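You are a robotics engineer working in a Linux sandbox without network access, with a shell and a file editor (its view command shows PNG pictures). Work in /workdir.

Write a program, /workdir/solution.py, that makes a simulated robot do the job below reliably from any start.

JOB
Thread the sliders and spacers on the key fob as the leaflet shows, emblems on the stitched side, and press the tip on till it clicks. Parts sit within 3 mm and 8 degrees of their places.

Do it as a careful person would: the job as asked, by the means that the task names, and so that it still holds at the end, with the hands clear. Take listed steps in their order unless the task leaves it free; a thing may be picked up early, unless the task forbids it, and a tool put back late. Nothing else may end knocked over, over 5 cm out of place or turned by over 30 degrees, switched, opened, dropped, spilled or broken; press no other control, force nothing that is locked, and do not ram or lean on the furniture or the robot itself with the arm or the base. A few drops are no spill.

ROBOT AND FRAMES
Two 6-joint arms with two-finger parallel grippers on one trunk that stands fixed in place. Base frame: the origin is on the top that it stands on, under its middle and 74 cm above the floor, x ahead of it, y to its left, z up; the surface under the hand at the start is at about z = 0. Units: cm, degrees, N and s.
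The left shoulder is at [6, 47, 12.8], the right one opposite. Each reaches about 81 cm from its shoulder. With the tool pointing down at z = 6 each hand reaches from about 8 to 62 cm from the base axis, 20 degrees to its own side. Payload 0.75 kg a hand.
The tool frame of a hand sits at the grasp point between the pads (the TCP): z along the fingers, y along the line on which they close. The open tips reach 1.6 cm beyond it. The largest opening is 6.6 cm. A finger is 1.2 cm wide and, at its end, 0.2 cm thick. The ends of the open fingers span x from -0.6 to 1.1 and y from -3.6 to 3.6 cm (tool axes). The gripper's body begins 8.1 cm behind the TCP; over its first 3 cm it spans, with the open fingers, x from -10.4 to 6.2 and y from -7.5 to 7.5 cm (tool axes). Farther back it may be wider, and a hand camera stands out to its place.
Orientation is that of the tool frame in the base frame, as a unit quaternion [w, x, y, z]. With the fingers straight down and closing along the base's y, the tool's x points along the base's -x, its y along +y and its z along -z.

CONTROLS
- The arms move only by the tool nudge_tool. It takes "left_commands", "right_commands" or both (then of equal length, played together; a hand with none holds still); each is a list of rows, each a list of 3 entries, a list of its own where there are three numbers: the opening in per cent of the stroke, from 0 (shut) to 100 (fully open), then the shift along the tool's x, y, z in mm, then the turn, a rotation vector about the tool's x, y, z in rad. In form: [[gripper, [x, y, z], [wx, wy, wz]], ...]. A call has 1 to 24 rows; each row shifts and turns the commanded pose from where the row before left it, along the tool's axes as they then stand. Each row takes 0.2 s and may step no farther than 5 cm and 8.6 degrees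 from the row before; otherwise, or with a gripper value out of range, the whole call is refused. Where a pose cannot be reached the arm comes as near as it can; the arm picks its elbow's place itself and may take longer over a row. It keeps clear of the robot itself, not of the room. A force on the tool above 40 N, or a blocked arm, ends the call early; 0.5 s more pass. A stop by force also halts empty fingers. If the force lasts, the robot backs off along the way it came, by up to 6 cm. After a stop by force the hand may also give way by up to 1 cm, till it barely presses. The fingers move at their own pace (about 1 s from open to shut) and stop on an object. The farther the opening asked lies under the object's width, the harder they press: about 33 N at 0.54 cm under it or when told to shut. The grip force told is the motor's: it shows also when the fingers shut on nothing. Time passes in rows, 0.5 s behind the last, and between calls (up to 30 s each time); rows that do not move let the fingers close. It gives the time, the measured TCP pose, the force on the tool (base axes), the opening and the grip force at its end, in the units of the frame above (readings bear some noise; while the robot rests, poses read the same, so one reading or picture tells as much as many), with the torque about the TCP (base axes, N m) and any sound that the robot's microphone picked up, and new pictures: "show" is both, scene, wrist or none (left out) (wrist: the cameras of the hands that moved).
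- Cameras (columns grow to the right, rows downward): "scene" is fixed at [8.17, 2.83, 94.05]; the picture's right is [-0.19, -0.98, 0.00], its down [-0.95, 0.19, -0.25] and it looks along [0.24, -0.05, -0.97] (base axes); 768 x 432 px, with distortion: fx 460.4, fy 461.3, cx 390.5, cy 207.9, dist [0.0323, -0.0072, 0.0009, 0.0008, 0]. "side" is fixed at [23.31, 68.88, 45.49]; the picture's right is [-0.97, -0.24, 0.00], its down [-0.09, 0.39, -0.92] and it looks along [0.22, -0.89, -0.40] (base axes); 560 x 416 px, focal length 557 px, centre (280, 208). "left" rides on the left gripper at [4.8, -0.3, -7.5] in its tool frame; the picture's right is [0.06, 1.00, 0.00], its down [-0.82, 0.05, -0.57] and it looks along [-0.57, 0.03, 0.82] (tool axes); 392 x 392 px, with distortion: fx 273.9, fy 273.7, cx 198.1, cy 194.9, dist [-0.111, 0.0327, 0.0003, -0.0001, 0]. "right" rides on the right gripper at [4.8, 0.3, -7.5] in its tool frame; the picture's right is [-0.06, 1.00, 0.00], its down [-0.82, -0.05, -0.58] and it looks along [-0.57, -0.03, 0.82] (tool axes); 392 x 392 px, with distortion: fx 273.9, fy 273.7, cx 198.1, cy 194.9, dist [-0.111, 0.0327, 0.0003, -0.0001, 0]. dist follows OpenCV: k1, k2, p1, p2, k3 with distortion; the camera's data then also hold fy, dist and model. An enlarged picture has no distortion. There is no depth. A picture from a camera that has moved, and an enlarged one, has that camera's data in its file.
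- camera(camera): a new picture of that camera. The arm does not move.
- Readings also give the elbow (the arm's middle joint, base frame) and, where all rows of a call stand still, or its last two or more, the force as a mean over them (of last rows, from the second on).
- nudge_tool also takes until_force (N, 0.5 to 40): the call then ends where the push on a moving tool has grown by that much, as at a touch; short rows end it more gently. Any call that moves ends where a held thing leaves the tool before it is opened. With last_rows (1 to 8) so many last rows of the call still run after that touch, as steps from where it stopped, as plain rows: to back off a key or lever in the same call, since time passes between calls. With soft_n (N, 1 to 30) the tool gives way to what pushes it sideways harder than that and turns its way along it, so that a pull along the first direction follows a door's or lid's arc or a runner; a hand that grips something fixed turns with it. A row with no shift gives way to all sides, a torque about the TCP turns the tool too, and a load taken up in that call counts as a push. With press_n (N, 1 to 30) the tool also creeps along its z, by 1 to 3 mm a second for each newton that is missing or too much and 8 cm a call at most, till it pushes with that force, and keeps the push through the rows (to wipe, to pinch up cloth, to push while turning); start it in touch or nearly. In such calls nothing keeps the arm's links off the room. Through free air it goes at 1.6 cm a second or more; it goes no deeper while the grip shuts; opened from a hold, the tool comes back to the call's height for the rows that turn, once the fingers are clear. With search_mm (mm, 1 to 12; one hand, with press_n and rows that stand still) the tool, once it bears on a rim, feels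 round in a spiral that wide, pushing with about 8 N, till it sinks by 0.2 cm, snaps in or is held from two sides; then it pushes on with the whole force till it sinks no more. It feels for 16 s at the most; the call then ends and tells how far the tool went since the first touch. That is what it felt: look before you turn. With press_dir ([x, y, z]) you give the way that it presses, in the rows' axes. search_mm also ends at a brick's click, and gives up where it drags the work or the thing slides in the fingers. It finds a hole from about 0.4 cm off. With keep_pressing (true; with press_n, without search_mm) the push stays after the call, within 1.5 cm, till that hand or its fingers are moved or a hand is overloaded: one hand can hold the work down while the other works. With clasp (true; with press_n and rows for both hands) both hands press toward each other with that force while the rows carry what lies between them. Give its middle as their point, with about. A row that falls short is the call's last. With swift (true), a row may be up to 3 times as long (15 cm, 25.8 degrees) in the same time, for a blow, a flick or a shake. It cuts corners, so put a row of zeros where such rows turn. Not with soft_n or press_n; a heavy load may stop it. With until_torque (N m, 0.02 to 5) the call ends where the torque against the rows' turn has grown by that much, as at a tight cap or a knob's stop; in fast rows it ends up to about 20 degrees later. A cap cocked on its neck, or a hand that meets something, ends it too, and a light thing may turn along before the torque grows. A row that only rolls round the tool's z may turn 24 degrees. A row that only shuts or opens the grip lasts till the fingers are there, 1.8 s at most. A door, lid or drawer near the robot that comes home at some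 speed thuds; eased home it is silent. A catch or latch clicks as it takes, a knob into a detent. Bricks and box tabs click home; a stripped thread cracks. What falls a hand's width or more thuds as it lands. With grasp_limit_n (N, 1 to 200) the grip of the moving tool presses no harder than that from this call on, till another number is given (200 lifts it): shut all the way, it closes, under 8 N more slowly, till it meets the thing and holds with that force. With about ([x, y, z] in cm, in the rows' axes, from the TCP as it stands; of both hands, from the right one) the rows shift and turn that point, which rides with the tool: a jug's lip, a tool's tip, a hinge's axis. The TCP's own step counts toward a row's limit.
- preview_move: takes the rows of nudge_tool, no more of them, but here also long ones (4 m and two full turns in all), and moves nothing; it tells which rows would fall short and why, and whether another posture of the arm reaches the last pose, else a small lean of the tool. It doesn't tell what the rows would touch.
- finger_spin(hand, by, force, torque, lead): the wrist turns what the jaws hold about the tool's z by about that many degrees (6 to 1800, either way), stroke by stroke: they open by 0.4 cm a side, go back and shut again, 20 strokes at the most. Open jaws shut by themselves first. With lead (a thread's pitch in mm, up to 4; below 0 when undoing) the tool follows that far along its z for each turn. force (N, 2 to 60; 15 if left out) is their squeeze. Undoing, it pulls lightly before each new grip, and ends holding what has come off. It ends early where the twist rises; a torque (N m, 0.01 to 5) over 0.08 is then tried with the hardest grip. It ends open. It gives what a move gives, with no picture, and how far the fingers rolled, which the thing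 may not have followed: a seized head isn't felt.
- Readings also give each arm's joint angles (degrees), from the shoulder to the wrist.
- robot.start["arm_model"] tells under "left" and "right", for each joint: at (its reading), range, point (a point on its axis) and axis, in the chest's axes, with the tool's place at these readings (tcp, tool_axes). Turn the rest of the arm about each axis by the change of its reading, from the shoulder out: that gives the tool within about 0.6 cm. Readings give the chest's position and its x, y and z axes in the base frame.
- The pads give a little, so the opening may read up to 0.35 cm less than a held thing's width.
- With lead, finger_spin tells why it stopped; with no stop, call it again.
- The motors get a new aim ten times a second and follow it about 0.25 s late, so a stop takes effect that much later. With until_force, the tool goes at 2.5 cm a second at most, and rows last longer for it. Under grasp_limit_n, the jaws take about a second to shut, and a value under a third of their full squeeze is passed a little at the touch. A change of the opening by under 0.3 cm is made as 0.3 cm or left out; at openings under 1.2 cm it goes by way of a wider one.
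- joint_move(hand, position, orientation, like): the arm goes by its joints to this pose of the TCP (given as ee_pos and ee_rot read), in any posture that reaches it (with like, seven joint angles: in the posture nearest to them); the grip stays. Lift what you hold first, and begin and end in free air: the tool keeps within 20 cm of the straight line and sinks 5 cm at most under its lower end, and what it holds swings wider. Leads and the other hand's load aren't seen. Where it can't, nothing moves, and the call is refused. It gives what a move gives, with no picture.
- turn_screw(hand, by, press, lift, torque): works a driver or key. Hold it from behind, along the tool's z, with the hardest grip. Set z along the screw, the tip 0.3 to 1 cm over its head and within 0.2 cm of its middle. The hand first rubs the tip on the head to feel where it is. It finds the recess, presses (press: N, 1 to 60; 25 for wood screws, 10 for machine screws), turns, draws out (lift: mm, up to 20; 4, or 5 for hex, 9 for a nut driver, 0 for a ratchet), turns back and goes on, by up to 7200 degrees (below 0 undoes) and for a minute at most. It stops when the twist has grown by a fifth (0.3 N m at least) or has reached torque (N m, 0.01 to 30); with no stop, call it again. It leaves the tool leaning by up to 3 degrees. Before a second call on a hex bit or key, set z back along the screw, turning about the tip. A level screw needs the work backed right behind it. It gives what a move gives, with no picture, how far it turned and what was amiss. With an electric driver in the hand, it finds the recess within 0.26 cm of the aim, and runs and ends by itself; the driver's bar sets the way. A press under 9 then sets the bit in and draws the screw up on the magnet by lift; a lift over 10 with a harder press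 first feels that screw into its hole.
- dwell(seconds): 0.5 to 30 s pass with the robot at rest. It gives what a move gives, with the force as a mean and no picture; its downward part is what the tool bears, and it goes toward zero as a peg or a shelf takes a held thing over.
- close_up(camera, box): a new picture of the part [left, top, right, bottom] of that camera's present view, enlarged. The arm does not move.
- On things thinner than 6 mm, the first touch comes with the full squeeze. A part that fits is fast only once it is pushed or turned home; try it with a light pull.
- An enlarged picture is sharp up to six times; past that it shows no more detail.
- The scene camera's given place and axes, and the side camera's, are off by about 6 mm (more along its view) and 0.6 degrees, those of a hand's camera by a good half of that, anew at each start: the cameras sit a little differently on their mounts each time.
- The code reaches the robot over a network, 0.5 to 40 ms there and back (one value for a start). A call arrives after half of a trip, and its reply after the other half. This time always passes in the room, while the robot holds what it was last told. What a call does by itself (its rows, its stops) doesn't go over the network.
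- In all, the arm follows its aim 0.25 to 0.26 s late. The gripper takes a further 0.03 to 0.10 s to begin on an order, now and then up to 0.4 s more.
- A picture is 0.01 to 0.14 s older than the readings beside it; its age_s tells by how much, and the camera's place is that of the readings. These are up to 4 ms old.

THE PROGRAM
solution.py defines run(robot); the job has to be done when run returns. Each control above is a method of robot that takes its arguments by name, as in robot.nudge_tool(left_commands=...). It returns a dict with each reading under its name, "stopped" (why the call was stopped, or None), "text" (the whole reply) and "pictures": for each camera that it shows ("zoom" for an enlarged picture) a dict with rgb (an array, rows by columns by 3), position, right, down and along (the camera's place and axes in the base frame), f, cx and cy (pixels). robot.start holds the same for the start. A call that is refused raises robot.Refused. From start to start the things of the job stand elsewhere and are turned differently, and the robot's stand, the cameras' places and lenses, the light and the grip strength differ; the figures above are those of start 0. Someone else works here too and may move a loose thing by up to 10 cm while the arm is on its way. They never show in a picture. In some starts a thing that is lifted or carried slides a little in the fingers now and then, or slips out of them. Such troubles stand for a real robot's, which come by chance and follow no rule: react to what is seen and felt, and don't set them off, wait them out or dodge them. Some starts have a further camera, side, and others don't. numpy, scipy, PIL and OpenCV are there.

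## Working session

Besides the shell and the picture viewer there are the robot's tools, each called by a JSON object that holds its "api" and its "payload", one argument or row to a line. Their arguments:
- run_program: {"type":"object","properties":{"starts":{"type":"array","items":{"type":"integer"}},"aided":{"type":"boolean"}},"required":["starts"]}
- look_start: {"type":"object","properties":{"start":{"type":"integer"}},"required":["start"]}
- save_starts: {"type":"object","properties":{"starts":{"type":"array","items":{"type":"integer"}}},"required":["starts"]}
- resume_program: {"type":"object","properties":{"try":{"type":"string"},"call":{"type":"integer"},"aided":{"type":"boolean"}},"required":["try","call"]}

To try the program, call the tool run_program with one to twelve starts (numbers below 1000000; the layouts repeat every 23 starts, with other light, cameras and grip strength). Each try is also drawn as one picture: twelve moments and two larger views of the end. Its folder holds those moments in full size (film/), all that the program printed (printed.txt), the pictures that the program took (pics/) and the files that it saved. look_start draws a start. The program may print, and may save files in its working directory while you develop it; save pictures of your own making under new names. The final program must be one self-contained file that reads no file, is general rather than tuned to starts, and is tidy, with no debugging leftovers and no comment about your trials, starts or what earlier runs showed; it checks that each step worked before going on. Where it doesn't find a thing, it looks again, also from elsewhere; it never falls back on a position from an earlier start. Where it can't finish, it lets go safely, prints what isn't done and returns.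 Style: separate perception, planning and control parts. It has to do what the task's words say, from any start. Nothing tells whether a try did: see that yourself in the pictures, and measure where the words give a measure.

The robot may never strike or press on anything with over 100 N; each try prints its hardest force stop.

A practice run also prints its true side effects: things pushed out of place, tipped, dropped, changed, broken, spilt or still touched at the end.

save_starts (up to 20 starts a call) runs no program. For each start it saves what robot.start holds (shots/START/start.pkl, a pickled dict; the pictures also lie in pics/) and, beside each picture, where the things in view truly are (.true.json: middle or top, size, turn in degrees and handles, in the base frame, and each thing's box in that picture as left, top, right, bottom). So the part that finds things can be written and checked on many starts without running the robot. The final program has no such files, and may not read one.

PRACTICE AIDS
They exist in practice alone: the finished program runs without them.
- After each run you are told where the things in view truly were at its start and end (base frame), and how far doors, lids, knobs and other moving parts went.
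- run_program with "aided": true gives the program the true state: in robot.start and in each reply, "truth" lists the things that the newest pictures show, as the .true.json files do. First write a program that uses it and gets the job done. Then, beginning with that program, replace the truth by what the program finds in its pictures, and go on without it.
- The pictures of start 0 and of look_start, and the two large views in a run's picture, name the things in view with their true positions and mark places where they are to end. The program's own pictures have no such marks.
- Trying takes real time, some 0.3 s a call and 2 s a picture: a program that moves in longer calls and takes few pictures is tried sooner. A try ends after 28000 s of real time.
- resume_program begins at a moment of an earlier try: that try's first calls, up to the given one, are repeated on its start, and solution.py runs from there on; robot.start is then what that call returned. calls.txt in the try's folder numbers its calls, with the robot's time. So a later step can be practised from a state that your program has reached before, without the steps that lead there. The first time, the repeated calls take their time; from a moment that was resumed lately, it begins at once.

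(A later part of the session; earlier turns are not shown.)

{"api": "run_program", "payload": {
  "starts": [1,7,10,12],
  "aided": true
}}

```text
start 1: the program ran to its end; ended at 539 s after 457 calls; force stops 0; side effects: none; picture: runs/018_start1/film.png
truly, at the start (base frame, cm): slider key fob middle [32.7, 3.7, 2.0], turned 90.0 degrees; blue slider middle [36.8, -13.2, 2.0], turned 38.0 degrees; brass spacer middle [49.3, -9.5, 2.0], turned 56.0 degrees; white slider middle [49.3, 19.1, 2.0], turned -88.0 degrees; brass spacer middle [42.8, -8.2, 2.0], turned -105.0 degrees; red slider middle [43.9, 6.5, 2.0], turned -70.0 degrees; brass spacer middle [32.8, 19.3, 2.0], turned 120.0 degrees; yellow slider middle [46.7, 11.1, 2.0], turned 7.0 degrees; brass spacer middle [45.3, 1.9, 2.0], turned -99.0 degrees; green slider middle [26.8, 27.6, 2.0], turned -36.0 degrees; silver strap tip middle [29.2, -14.9, 2.0], turned -90.0 degrees; key fob board middle [35.7, 2.2, 0.7], turned -90.0 degrees; key fob leaflet middle [65.8, -2.3, 13.3], turned -93.0 degrees
truly, at the end (base frame, cm): slider key fob middle [32.6, 3.6, 2.0], turned -57.0 degrees; blue slider middle [32.6, 5.5, 2.0], turned 90.0 degrees; brass spacer middle [32.6, 2.2, 2.0], turned 90.0 degrees; white slider middle [32.6, 3.3, 2.0], turned -90.0 degrees; brass spacer middle [32.6, -2.2, 2.0], turned -90.0 degrees; red slider middle [32.6, 1.1, 2.0], turned -90.0 degrees; brass spacer middle [32.6, 4.4, 2.0], turned 90.0 degrees; yellow slider middle [32.6, -1.1, 2.0], turned -90.0 degrees; brass spacer middle [32.6, 0.0, 2.0], turned -90.0 degrees; green slider middle [32.6, -3.3, 2.0], turned -90.0 degrees; silver strap tip middle [32.6, -5.3, 2.0], turned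 -144.0 degrees; yellow duster middle [31.2, 55.9, 2.3], its own corners [[42.1, 58.5, 0.2], [32.7, 56.9, 0.1], [23.5, 46.8, 0.1], [33.2, 58.8, 6.2]], 20% lying open
[539] ey
    found = find_parts(view, bench, work_area(bench.board), self.remaining, covers,
                       FLAT_DOUBT, board_colour(view, bench))
  File "solution.py", line 1041, in find_parts
    for row, column in zip(*linear_sum_assignment(merits, maximize=True))
                            ~~~~~~~~~~~~~~~~~~~~~^^^^^^^^^^^^^^^^^^^^^^^
ValueError: expected a matrix (2-D array), got a 1 array

[539] threaded 10 sim 538.8 cpu 86 real 1169 looks 91 calls 457

start 7: the program ran to its end; ended at 552 s after 462 calls; force stops 0; side effects: none; picture: runs/018_start7/film.png
truly, at the start (base frame, cm): slider key fob middle [30.8, 3.7, 2.0], turned 89.0 degrees; blue slider middle [42.8, 5.2, 2.0], turned -136.0 degrees; brass spacer middle [45.2, -1.2, 2.0], turned -62.0 degrees; white slider middle [37.8, -9.2, 2.0], turned 157.0 degrees; brass spacer middle [45.3, -16.6, 2.0], turned 123.0 degrees; red slider middle [42.3, -5.7, 2.0], turned 63.0 degrees; brass spacer middle [32.0, 17.5, 2.0], turned 94.0 degrees; yellow slider middle [36.2, 0.9, 2.0], turned -35.0 degrees; brass spacer middle [47.5, 5.3, 2.0], turned -176.0 degrees; green slider middle [34.9, 31.7, 2.0], turned -126.0 degrees; silver strap tip middle [27.0, -14.7, 2.0], turned -91.0 degrees; key fob board middle [33.8, 2.2, 0.7], turned -91.0 degrees; key fob leaflet middle [66.9, -1.0, 13.3], turned -90.0 degrees
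truly, at the end (base frame, cm): slider key fob middle [30.9, 3.7, 2.0], turned -56.0 degrees; blue slider middle [30.9, 5.4, 2.0], turned -90.0 degrees; brass spacer middle [30.9, 2.1, 2.0], turned -90.0 degrees; white slider middle [30.9, 3.2, 2.0], turned 90.0 degrees; brass spacer middle [30.9, -0.1, 2.0], turned 90.0 degrees; red slider middle [30.9, 1.0, 2.0], turned 90.0 degrees; brass spacer middle [30.9, 4.3, 2.0], turned 90.0 degrees; yellow slider middle [30.9, -1.2, 2.0], turned -90.0 degrees; brass spacer middle [30.9, -2.3, 2.0], turned 90.0 degrees; green slider middle [30.8, -3.4, 2.0], turned -90.0 degrees; silver strap tip middle [30.9, -5.2, 2.0], turned -112.0 degrees; yellow duster middle [31.2, 55.9, 2.3], its own corners [[42.1, 58.5, 0.2], [32.7, 56.8, 0.1], [23.5, 46.8, 0.1], [33.3, 58.8, 6.2]], 20% lying open
[552] ey
    found = find_parts(view, bench, work_area(bench.board), self.remaining, covers,
                       FLAT_DOUBT, board_colour(view, bench))
  File "solution.py", line 1041, in find_parts
    for row, column in zip(*linear_sum_assignment(merits, maximize=True))
                            ~~~~~~~~~~~~~~~~~~~~~^^^^^^^^^^^^^^^^^^^^^^^
ValueError: expected a matrix (2-D array), got a 1 array

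[552] threaded 10 sim 551.9 cpu 84 real 1164 looks 86 calls 462

start 10: the program ran to its end; ended at 539 s after 461 calls; force stops 0; side effects: none; picture: runs/018_start10/film.png
truly, at the start (base frame, cm): slider key fob middle [31.0, -0.3, 2.0], turned 87.0 degrees; blue slider middle [43.2, 8.6, 2.0], turned 175.0 degrees; brass spacer middle [41.6, -11.2, 2.0], turned 69.0 degrees; white slider middle [36.0, 1.1, 2.0], turned -26.0 degrees; brass spacer middle [43.7, -17.8, 2.0], turned -57.0 degrees; red slider middle [39.7, -14.5, 2.0], turned -104.0 degrees; brass spacer middle [34.1, 13.3, 2.0], turned -73.0 degrees; yellow slider middle [40.2, 1.9, 2.0], turned 109.0 degrees; brass spacer middle [45.0, -4.2, 2.0], turned 115.0 degrees; green slider middle [26.5, 21.5, 2.0], turned -39.0 degrees; silver strap tip middle [26.4, -18.6, 2.0], turned -93.0 degrees; key fob board middle [33.9, -2.0, 0.7], turned -93.0 degrees; key fob leaflet middle [66.1, -2.6, 13.3], turned -93.0 degrees; yellow duster middle [31.2, 50.9, 2.3], its own corners [[42.1, 53.5, 0.2], [32.7, 51.8, 0.1], [23.5, 41.8, 0.1], [33.3, 53.8, 6.2]], 20% lying open
truly, at the end (base frame, cm): slider key fob middle [31.4, -0.6, 2.0], turned -110.0 degrees; blue slider middle [31.5, 1.1, 2.0], turned 88.0 degrees; brass spacer middle [31.4, 0.0, 2.0], turned 88.0 degrees; white slider middle [31.4, -1.1, 2.0], turned 88.0 degrees; brass spacer middle [31.2, -4.4, 2.0], turned -92.0 degrees; red slider middle [31.3, -3.3, 2.0], turned -92.0 degrees; brass spacer middle [31.1, -6.6, 2.0], turned -92.0 degrees; yellow slider middle [31.2, -5.5, 2.0], turned 88.0 degrees; brass spacer middle [31.3, -2.2, 2.0], turned 88.0 degrees; green slider middle [31.1, -7.7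, 2.0], turned -92.0 degrees; silver strap tip middle [31.0, -9.4, 2.0], turned -31.0 degrees; yellow duster middle [31.2, 50.9, 2.3], its own corners [[42.1, 53.5, 0.2], [32.7, 51.8, 0.1], [23.5, 41.8, 0.1], [33.3, 53.8, 6.2]], 20% lying open
[538] ey
    found = find_parts(view, bench, work_area(bench.board), self.remaining, covers,
                       FLAT_DOUBT, board_colour(view, bench))
  File "solution.py", line 1041, in find_parts
    for row, column in zip(*linear_sum_assignment(merits, maximize=True))
                            ~~~~~~~~~~~~~~~~~~~~~^^^^^^^^^^^^^^^^^^^^^^^
ValueError: expected a matrix (2-D array), got a 1 array

[538] threaded 10 sim 538.5 cpu 93 real 1199 looks 88 calls 461

start 12: the program ran to its end; ended at 550 s after 464 calls; force stops 0; side effects: none; picture: runs/018_start12/film.png
truly, at the start (base frame, cm): slider key fob middle [32.5, 3.0, 2.0], turned 90.0 degrees; blue slider middle [36.1, -17.0, 2.0], turned -166.0 degrees; brass spacer middle [51.1, 5.4, 0.6], turned -93.0 degrees; white slider middle [42.7, 15.5, 2.0], turned -138.0 degrees; brass spacer middle [49.3, -12.9, 2.0], turned 70.0 degrees; red slider middle [46.9, -6.2, 2.0], turned -177.0 degrees; brass spacer middle [28.2, 16.9, 2.0], turned 89.0 degrees; yellow slider middle [43.7, 0.0, 2.0], turned 129.0 degrees; brass spacer middle [42.9, 11.6, 2.0], turned 0.0 degrees; green slider middle [31.9, 22.5, 2.0], turned -100.0 degrees; silver strap tip middle [29.0, -15.5, 2.0], turned -90.0 degrees; key fob board middle [35.5, 1.5, 0.7], turned -90.0 degrees; key fob leaflet middle [64.5, 5.6, 13.3], turned -88.0 degrees
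truly, at the end (base frame, cm): slider key fob middle [32.4, 2.9, 2.0], turned -60.0 degrees; blue slider middle [32.4, 4.7, 2.0], turned -91.0 degrees; brass spacer middle [32.4, 3.6, 2.0], turned -91.0 degrees; white slider middle [32.4, 2.5, 2.0], turned -91.0 degrees; brass spacer middle [32.4, -0.8, 2.0], turned 89.0 degrees; red slider middle [32.4, 0.3, 2.0], turned -91.0 degrees; brass spacer middle [32.4, 1.4, 2.0], turned 89.0 degrees; yellow slider middle [32.3, -1.9, 2.0], turned 89.0 degrees; brass spacer middle [32.3, -3.1, 2.0], turned -91.0 degrees; green slider middle [32.3, -4.2, 2.0], turned -90.0 degrees; silver strap tip middle [32.4, -6.0, 2.0], turned -131.0 degrees; yellow duster middle [31.2, 55.9, 2.3], its own corners [[42.1, 58.5, 0.2], [32.7, 56.9, 0.1], [23.5, 46.8, 0.1], [33.2, 58.8, 6.2]], 20% lying open
[549] ey
    found = find_parts(view, bench, work_area(bench.board), self.remaining, covers,
                       FLAT_DOUBT, board_colour(view, bench))
  File "solution.py", line 1041, in find_parts
    for row, column in zip(*linear_sum_assignment(merits, maximize=True))
                            ~~~~~~~~~~~~~~~~~~~~~^^^^^^^^^^^^^^^^^^^^^^^
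ValueError: expected a matrix (2-D array), got a 1 array

[549] threaded 10 sim 549.4 cpu 84 real 1147 looks 86 calls 464
```

View /workdir/runs/018_start7/film.png

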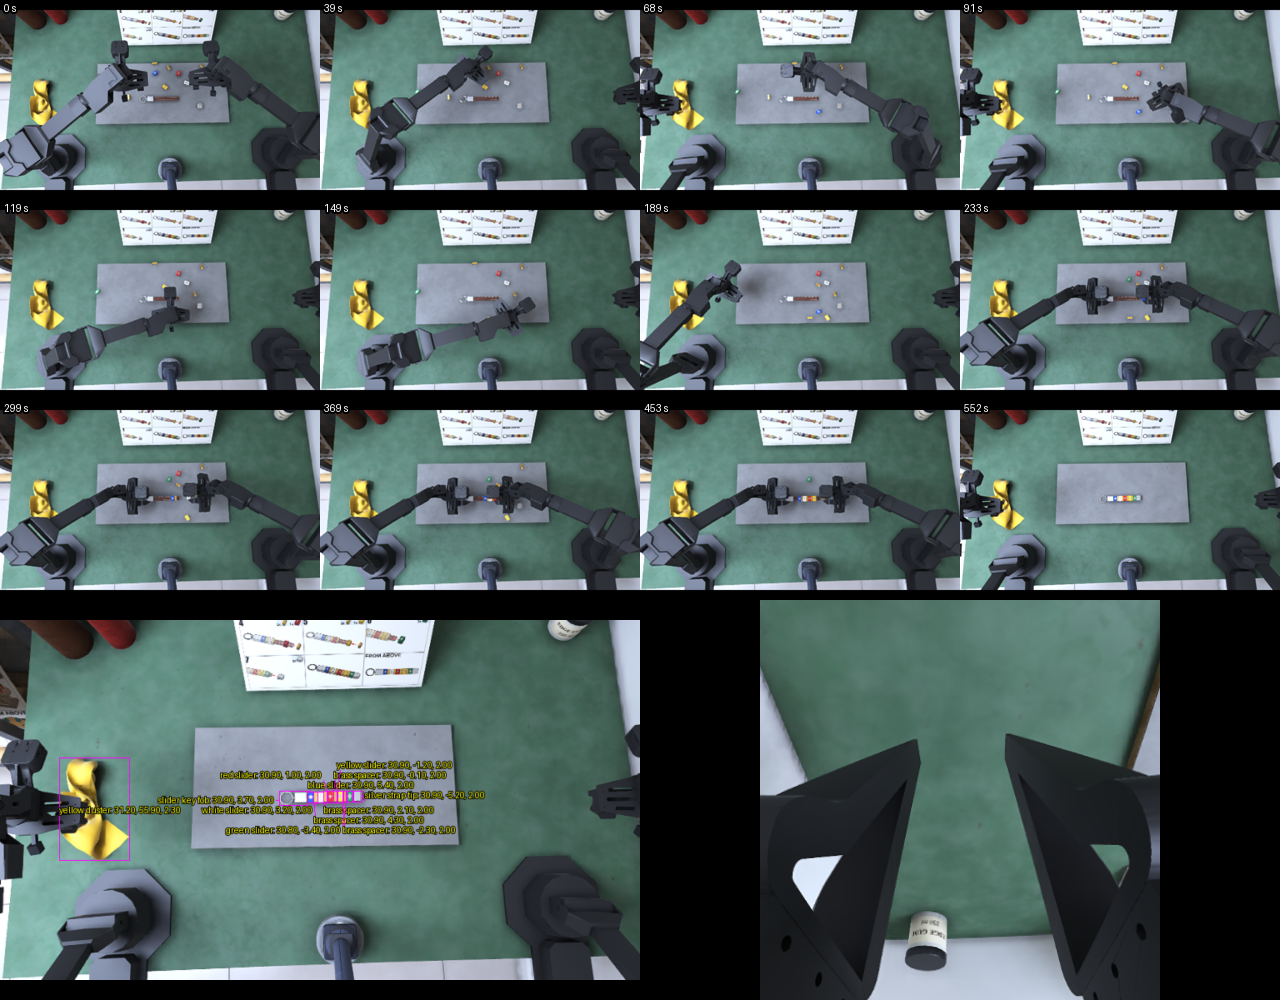

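```bash
cd /workdir && for s in 1 7 10 12; do echo == $s; grep -E "PRINT|STOPPED|BACK OFF|TEXT|INSPECT|SEARCH|MOVE_FOB|FREE_FOB|HOLD_FOB|CHECKED|find fob" runs/018_start$s/events.txt | cut -c1-110 | grep -v "line\|File"; done
```

```text
== 1
[10 L2 c19]    find fob 0.93
[175 L19 c130] HOLD_FOB
[223 L28 c167]   CHECKED bare 1.06 gap 0.0 fob z 3.8
[250 L34 c192]   CHECKED bare 1.11 gap 0.25 fob z 3.73
[274 L39 c216]   BACK OFF
[291 L44 c232]   CHECKED bare 1.11 gap 0.0 fob z 3.66
[321 L50 c261]   CHECKED bare 1.13 gap 0.2 fob z 3.52
[344 L55 c282]   BACK OFF
[361 L60 c298]   CHECKED bare 1.14 gap 0.0 fob z 3.46
[390 L66 c323]   CHECKED bare 1.05 gap 0.1 fob z 3.35
[424 L72 c351]   CHECKED bare 1.25 gap 0 fob z 3.32
[453 L78 c377]   CHECKED bare 1.19 gap 0.25 fob z 3.23
[483 L84 c402]   CHECKED bare 1.19 gap 0 fob z 3.16
[512 L89 c428] TEXT heard: snap
[516 L90 c432]   CHECKED bare -1.02 gap 0.05 fob z 3.13
[516 L90 c432] FREE_FOB
[539 L91 c457]    find fob 0.87
[539 L91 c457] PRINT ey
[539 L91 c457] PRINT threaded 10 sim 538.8 cpu 86 real 1169 looks 91 calls 457
== 7
[10 L2 c18]    find fob 0.94
[197 L22 c148] HOLD_FOB
[244 L31 c188]   CHECKED bare 1.19 gap 0.0 fob z 3.81
[283 L37 c219]   CHECKED bare 1.12 gap 0.3 fob z 3.79
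[315 L43 c246]   CHECKED bare 1.23 gap 0.05 fob z 3.78
[343 L49 c271]   CHECKED bare 1.11 gap 0.3 fob z 3.74
[372 L55 c298]   CHECKED bare 1.04 gap 0.0 fob z 3.53
[403 L61 c326]   CHECKED bare 1.12 gap 0.3 fob z 3.46
[432 L67 c352]   CHECKED bare 1.28 gap 0.0 fob z 3.45
[466 L73 c382]   CHECKED bare 1.1 gap 0.25 fob z 3.22
[497 L79 c408]   CHECKED bare 1.07 gap 0.0 fob z 3.07
[525 L84 c434] TEXT heard: snap
[530 L85 c438]   CHECKED bare -0.99 gap 0.0 fob z 2.93
[530 L85 c438] FREE_FOB
[552 L86 c462]    find fob 0.92
[552 L86 c462] PRINT ey
[552 L86 c462] PRINT threaded 10 sim 551.9 cpu 84 real 1164 looks 86 calls 462
== 10
[10 L2 c20]    find fob 0.93
[142 L16 c111] HOLD_FOB
[188 L24 c150]   BACK OFF
[204 L29 c166]   CHECKED bare 0.97 gap 0.0 fob z 3.98
[232 L35 c194]   CHECKED bare 1.1 gap 0.3 fob z 3.87
[268 L41 c220]   CHECKED bare 1.1 gap 0 fob z 3.86
[298 L47 c249]   CHECKED bare 0.9 gap 0.4 fob z 3.64
[327 L53 c277]   CHECKED bare 1.05 gap 0.0 fob z 3.51
[358 L59 c307]   CHECKED bare 1.09 gap 0.25 fob z 3.44
[388 L65 c332]   CHECKED bare 1.02 gap 0.0 fob z 3.27
[419 L71 c358]   CHECKED bare 1.18 gap 0.25 fob z 2.92
[458 L77 c387]   CHECKED bare 1.09 gap 0.0 fob z 2.73
[458 L77 c387] FREE_FOB
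[471 L78 c395] HOLD_FOB
[514 L86 c434] TEXT heard: snap
[518 L87 c438]   CHECKED bare -1.18 gap 0.0 fob z 3.7
[518 L87 c438] FREE_FOB
[538 L88 c461]    find fob 0.9
[538 L88 c461] PRINT ey
[538 L88 c461] PRINT threaded 10 sim 538.5 cpu 93 real 1199 looks 88 calls 461
== 12
[10 L2 c24]    find fob 0.89
[194 L22 c154] HOLD_FOB
[242 L31 c191]   CHECKED bare 1.16 gap 0.0 fob z 3.85
[269 L37 c216]   CHECKED bare 1.1 gap 0.35 fob z 3.79
[307 L43 c245]   CHECKED bare 1.26 gap 0.0 fob z 3.87
[341 L49 c276]   CHECKED bare 0.93 gap 0.2 fob z 3.68
[374 L55 c301]   CHECKED bare 1.15 gap 0.0 fob z 3.55
[402 L61 c326]   CHECKED bare 1.14 gap 0.45 fob z 3.51
[431 L67 c351]   CHECKED bare 1.16 gap 0.0 fob z 3.25
[463 L73 c378]   CHECKED bare 1.24 gap 0.2 fob z 3.19
[494 L79 c403]   CHECKED bare 1.11 gap 0.0 fob z 3.11
[523 L84 c430] TEXT heard: snap
[528 L85 c434]   CHECKED bare -0.88 gap 0.0 fob z 2.97
[528 L85 c434] FREE_FOB
[549 L86 c464]    find fob 0.82
[549 L86 c464] PRINT ey
[549 L86 c464] PRINT threaded 10 sim 549.4 cpu 84 real 1147 looks 86 calls 464
```

```bash
cd /workdir && for s in 1 7 10 12; do echo == $s; grep -E "   load" runs/018_start$s/events.txt | awk '{printf "%s:%s(%s) ", $5,$11,$13} END {print ""}'; grep -B1 "BACK OFF" runs/018_start$s/events.txt | grep LOOK | cut -c1-100;  grep "   track" runs/018_start$s/events.txt | awk '{print $5}' | sort -n | head -12 | tr '\n' ' '; echo; grep -o "chi.*" runs/018_start$s/events.txt | awk '{print $2}' | sort -n | tail -8 | tr '\n' ' '; echo; grep -B2 "ADV 0.15" runs/018_start$s/events.txt | grep LOOK | sed 's/.*LOOK \[\([^]]*\)\].*/\1/' | awk '{printf "(%s,%s) ",$2,$3}'; echo; grep -B1 "   close" runs/018_start$s/events.txt | grep settle | sed 's/.*tries//' | tr -d '\n'; echo; done; tail -32 runs/018_start10/events.txt | head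 -24 | cut -c1-170
```

```text
== 1
0:19.7(0.93) 1:17.3(0.86) 0:board(3.35) 1:18.5(0.92) 0:9.1(0.77) 2:18.1(0.93) 1:14.8(0.88) 3:18.7(0.89) 2:13.7(0.84) 4:20.7(0.91) 3:17.8(0.88) 5:22.5(0.9) 4:17.3(0.86) 6:23.3(0.9) 5:18.2(0.83) 7:25.6(0.91) 6:20.4(0.85) 8:26.3(0.9) 7:23.2(0.87) 9:26.9(0.88) 8:25.1(0.89) 10:29.0(0.89) 9:19.7(0.79) 10:28.2(0.92) 9:22.5(0.85) 
[274 L39 c216]   LOOK [-0.06 -0.06 -0.09] [ 0.3  0.9 -1.2] F [-12.   7.   0.] Fl [ 3. -1. -0.] fob z
[344 L55 c282]   LOOK [-0.06  0.03 -0.08] [ 0.3  1.4 -0.9] F [-12.   7.  -0.] Fl [ 2. -1. -0.] fob z
0.67 0.67 0.76 0.82 0.82 0.82 0.82 0.82 0.83 0.83 0.83 0.84 
1.0 1.1 1.3 1.3 1.3 1.3 1.5 1.5 
(-0.1,0.06) (-0.01,0.04) (0.05,-0.11) (0.02,0.03) (-0.17,0.03) (0.03,-0.06) (0.1,-0.1) (-0.04,-0.06) (0.05,-0.02) (-0.04,0.02) (-0.1,0.02) (0.02,0.03) 
 [-0.03  0.01 -0.09] [0.06 0.   0.1 ] [-0.01  0.02  0.08] [-0.03 -0.09  0.03] [-0.01  0.05  0.1 ] [-0.03  0.01  0.06] [-0.03  0.06 -0.03] [-0.05  0.06  0.08] [ 0.   -0.06  0.02] [-0.06 -0.04 -0.04] [-0.02  0.02  0.01] [-0.01 -0.07 -0.05] [-0.05 -0.01 -0.07] [-0.02  0.04 -0.02] [-0.05  0.05  0.1 ] [ 0.08 -0.03  0.06]
== 7
0:25.2(0.94) 1:21.7(0.86) 0:board(2.29) 1:17.9(0.93) 0:11.4(0.83) 2:18.2(0.92) 1:14.4(0.86) 3:18.1(0.88) 2:14.2(0.85) 4:19.6(0.89) 3:16.3(0.84) 5:22.8(0.9) 4:15.7(0.82) 6:23.0(0.9) 5:19.0(0.84) 7:26.3(0.91) 6:20.2(0.84) 8:27.5(0.92) 7:24.1(0.88) 9:30.6(0.92) 8:24.1(0.86) 10:29.3(0.89) 9:21.4(0.81) 10:35.5(0.94) 9:30.3(0.89) 
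0.68 0.68 0.78 0.8 0.8 0.81 0.81 0.82 0.82 0.82 0.84 0.84 
1.4 1.6 1.6 1.8 1.9 2.1 2.3 4.5 
(-0.07,0.04) (0.01,0.06) (-0.14,0.1) (-0.01,-0.01) (-0.,-0.) (-0.08,0.05) (-0.02,0.08) (-0.09,-0.) (-0.,0.02) (0.05,-0.05) 
 [-0.07 -0.04 -0.05] [-0.04  0.09  0.05] [ 0.02 -0.01  0.04] [-0.06  0.01 -0.02] [0.01 0.02 0.02] [-0.    0.05 -0.09] [-0.01  0.02  0.01] [ 0.05 -0.02  0.02] [-0.02 -0.14  0.01] [-0.01 -0.02  0.12] [-0.08 -0.01 -0.03] [-0.11  0.03 -0.05] [-0.08  0.04  0.06] [0.04 0.01 0.04] [-0.1  -0.06 -0.08] [-0.04  0.05  0.06] [ 0.03  0.04 -0.02]
== 10
0:25.8(0.93) 1:21.9(0.85) 0:86.2([33.01) 1:16.6(0.91) 0:7.9(0.75) 2:15.7(0.88) 1:12.2(0.82) 3:16.0(0.84) 2:12.8(0.82) 4:17.1(0.85) 3:14.6(0.83) 5:20.0(0.86) 4:13.8(0.78) 6:20.8(0.86) 5:17.3(0.82) 7:22.2(0.87) 6:16.3(0.8) 8:24.0(0.87) 7:20.4(0.83) 9:27.4(0.88) 8:21.9(0.83) 10:27.9(0.87) 9:20.0(0.79) 10:35.1(0.93) 9:30.2(0.89) 
[188 L24 c150]   LOOK [ 0.04 -0.04 -0.14] [-0.1  0.4 -1.4] F [-14.   5.   2.] Fl [ 3. -1.  1.] fob z
0.6 0.6 0.6 0.66 0.75 0.76 0.77 0.79 0.8 0.8 0.8 0.8 
2.1 2.2 2.6 3.2 4.7 5.8 7.9 15.0 
(-0.15,-0.03) (-0.04,-0.03) (-0.07,-0.04) (-0.05,0.01) (-0.02,0.) (0.05,-0.08) (-0.1,0.03) (0.,-0.05) (-0.14,0.01) (-0.09,0.05) (0.03,-0.01) 
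 [-0.07  0.02 -0.08] [-0.02  0.03 -0.04] [0.02 0.02 0.02] [ 0.1  -0.05  0.04] [ 0.1  -0.01  0.06] [0.15 0.09 0.12] [-0.1  -0.02  0.02] [ 0.02 -0.02 -0.01] [-0.01  0.06  0.14] [ 0.12 -0.01  0.08] [0.09 0.04 0.09] [-0.   -0.04  0.03] [-0.04  0.03  0.01] [-0.13  0.01 -0.01] [ 0.06 -0.02 -0.02] [0.02 0.02 0.08]
== 12
0:21.9(0.89) 1:18.0(0.81) 0:board(1.96) 1:17.7(0.92) 0:11.3(0.83) 2:17.6(0.91) 1:14.6(0.86) 3:20.2(0.91) 2:14.7(0.86) 4:20.0(0.89) 3:16.8(0.85) 5:23.6(0.91) 4:17.8(0.86) 6:23.4(0.9) 5:19.5(0.85) 7:26.6(0.91) 6:20.1(0.84) 8:27.7(0.91) 7:24.5(0.88) 9:30.6(0.92) 8:25.3(0.89) 10:32.0(0.91) 9:24.0(0.84) 10:30.5(0.89) 9:26.1(0.85) 
0.71 0.77 0.78 0.78 0.8 0.81 0.81 0.83 0.86 0.87 0.87 0.87 
1.1 1.2 1.2 1.3 1.3 1.9 2.0 2.0 
(-0.08,-0.1) (-0.04,-0.02) (-0.15,0.13) (0.02,-0.03) (-0.15,0.05) (-0.05,0.02) (-0.06,0.06) (-0.1,0.07) (0.,0.01) (0.01,0.09) 
 [ 0.06 -0.1   0.03] [-0.01 -0.04  0.01] [-0.15 -0.03 -0.03] [ 0.09  0.07 -0.04] [ 0.02  0.   -0.06] [ 0.04 -0.02  0.02] [-0.05 -0.01  0.08] [ 0.02  0.02 -0.03] [ 0.05  0.02 -0.02] [-0.01 -0.03  0.05] [ 0.09 -0.09 -0.01] [0.04 0.06 0.1 ] [-0.04  0.1  -0.  ] [0.06 0.04 0.03] [ 0.01  0.05 -0.01] [-0.02  0.07 -0.03] [ 0.01 -0.03 -0.01]
[538 L88 c461]    load 9 bare 1.14 gap 0.0 merit 30.2 share 0.89 slid -0.2
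[538 L88 c461] Traceback (most recent call last):
  File "solution.py", line 2619, in run
    try: job.run()
         ~~~~~~~^^
  File "solution.py", line 2498, in run
    if self.attempt():
       ~~~~~~~~~~~~^^
  File "solution.py", line 2476, in attempt
    self.survey()
    ~~~~~~~~~~~^^
  File "solution.py", line 2538, in g
    r = f(*a, **k)
  File "solution.py", line 2538, in g
    r = f(*a, **k)
  File "solution.py", line 2210, in survey
    found = find_parts(view, bench, work_area(bench.board), self.remaining, covers,
                       FLAT_DOUBT, board_colour(view, bench))
  File "solution.py", line 1041, in find_parts
    for row, column in zip(*linear_sum_assignment(merits, maximize=True))
                            ~~~~~~~~~~~~~~~~~~~~~^^^^^^^^^^^^^^^^^^^^^^^
ValueError: expected a matrix (2-D array), got a 1 array

[538 L88 c461] PRINT ey
```

```bash
cd /workdir && for s in 1 7 10 12; do echo == $s; awk '$4=="track" && $5<0.77' runs/018_start$s/events.txt | cut -c1-120; grep -A3 "ADV 0.75" runs/018_start$s/events.txt | grep LOOK | sed 's/.*LOOK \[\([^]]*\)\].*/\1/' | awk '{printf "(%s,%s,%s) ",$1,$2,$3}'; echo; done; grep -B3 -A3 "chi 15.0" runs/018_start10/events.txt | cut -c1-150; python3 dev/show.py 018_start10 17,18,19,78,79,80,81,88 320
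```

```text
== 1
[194 L22 c142]    track 0.76 len 20.5 [ 0.02  0.03 -0.01] [0.1 0.1 0.1] chi 0.1
[528 L91 c441]    track 0.67 len 56.4 [0.01 0.06 0.09] [-0.   0.7  0.4] chi 0.5
[528 L91 c441]    track 0.67 len 56.4 [0.01 0.06 0.09] [-0.   0.7  0.4] chi 0.2
(0.72,-0.03,0.03) (0.75,0.06,0.02) (-0.06,-0.06,-0.09) (0.73,0.04,0.06) (0.8,-0.,-0.02) (-0.06,0.03,-0.08) (0.66,-0.03,0.06) (0.69,0.03,-0.03) (0.66,0.04,0.02) (0.81,0.01,-0.01) (0.66,0.04,0.07) (0.3,0.02,-0.01) 
== 7
[541 L86 c447]    track 0.68 len 55.0 [-0.09  0.01  0.4 ] [ 0.3  0.4 -0.8] chi 1.8
[541 L86 c447]    track 0.68 len 55.1 [-0.07  0.01  0.4 ] [ 0.4  0.4 -0.8] chi 0.7
(0.61,-0.,0.01) (0.7,-0.07,-0.02) (0.81,-0.04,0.) (0.76,-0.01,0.01) (0.7,-0.,0.01) (0.69,-0.07,0.01) (0.65,0.04,0.01) (0.87,0.02,-0.) (0.83,0.04,0.04) (0.29,0.,0.) 
== 10
[263 L40 c216]    track 0.75 len 12.7 [-0.01 -0.    0.01] [ 0.1 -0.3 -0. ] chi 0.1
[263 L40 c216]    track 0.76 len 12.6 [-0.02 -0.    0.02] [ 0.5 -0.6  0.3] chi 0.0
[467 L78 c393]    track 0.6 len 32.6 [-0.03  0.11 -0.23] [-0.1 -0.1  0.5] chi 0.7
[467 L78 c393]    track 0.6 len 32.5 [-0.05  0.11 -0.23] [-0.3 -0.1  0.5] chi 0.3
[497 L83 c419]    track 0.6 len 54.9 [-0.05 -0.06  0.45] [1.2 0.4 0.2] chi 2.2
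[528 L88 c444]    track 0.66 len 48.2 [ 0.19  0.02 -0.96] [-0.7  0.1  0.2] chi 7.9
(0.04,-0.04,-0.14) (0.74,-0.03,-0.03) (0.75,-0.03,-0.) (0.77,-0.05,-0.06) (0.8,-0.03,-0.01) (0.64,-0.,0.02) (0.8,-0.01,0.01) (0.74,0.05,0.03) (0.8,-0.01,0.04) (0.48,-0.03,0.01) 
== 12
[540 L86 c443]    track 0.71 len 45.5 [0.05 0.13 0.09] [ 0.6  0.3 -0.6] chi 0.6
(0.76,-0.02,0.) (0.64,0.03,-0.02) (0.67,0.03,0.07) (0.75,-0.04,-0.05) (0.73,-0.03,-0.) (0.65,0.02,-0.05) (0.73,-0.02,0.01) (0.79,0.05,0.04) (0.64,-0.02,0.05) (0.26,0.02,-0.01) 
[467 L78 c393]    track 0.6 len 32.6 [-0.03  0.11 -0.23] [-0.1 -0.1  0.5] chi 0.7
[467 L78 c393]    track 0.6 len 32.5 [-0.05  0.11 -0.23] [-0.3 -0.1  0.5] chi 0.3
[471 L78 c395] HOLD_FOB
[474 L79 c399]    track 0.84 len 62.8 [-0.01 -0.01  1.37] [-0.6 -0.5 -0.4] chi 15.0
[474 L79 c399]    learn l moved hand [-0.05  0.05 -1.34] [-0.   0.4  0.1] thing [-0.04 -0.05  0.05] [ 0.1 -0.1 -0.3] err [-0.45 -0.08 -0.85] [-0.2  2.
[476 L79 c400]    settle l 0 tries [ 0.08 -0.06  0.05]
[476 L80 c401]    track 0.86 len 59.9 [ 0.09 -0.02  0.05] [-0.2 -0.3  0. ] chi 0.5
```

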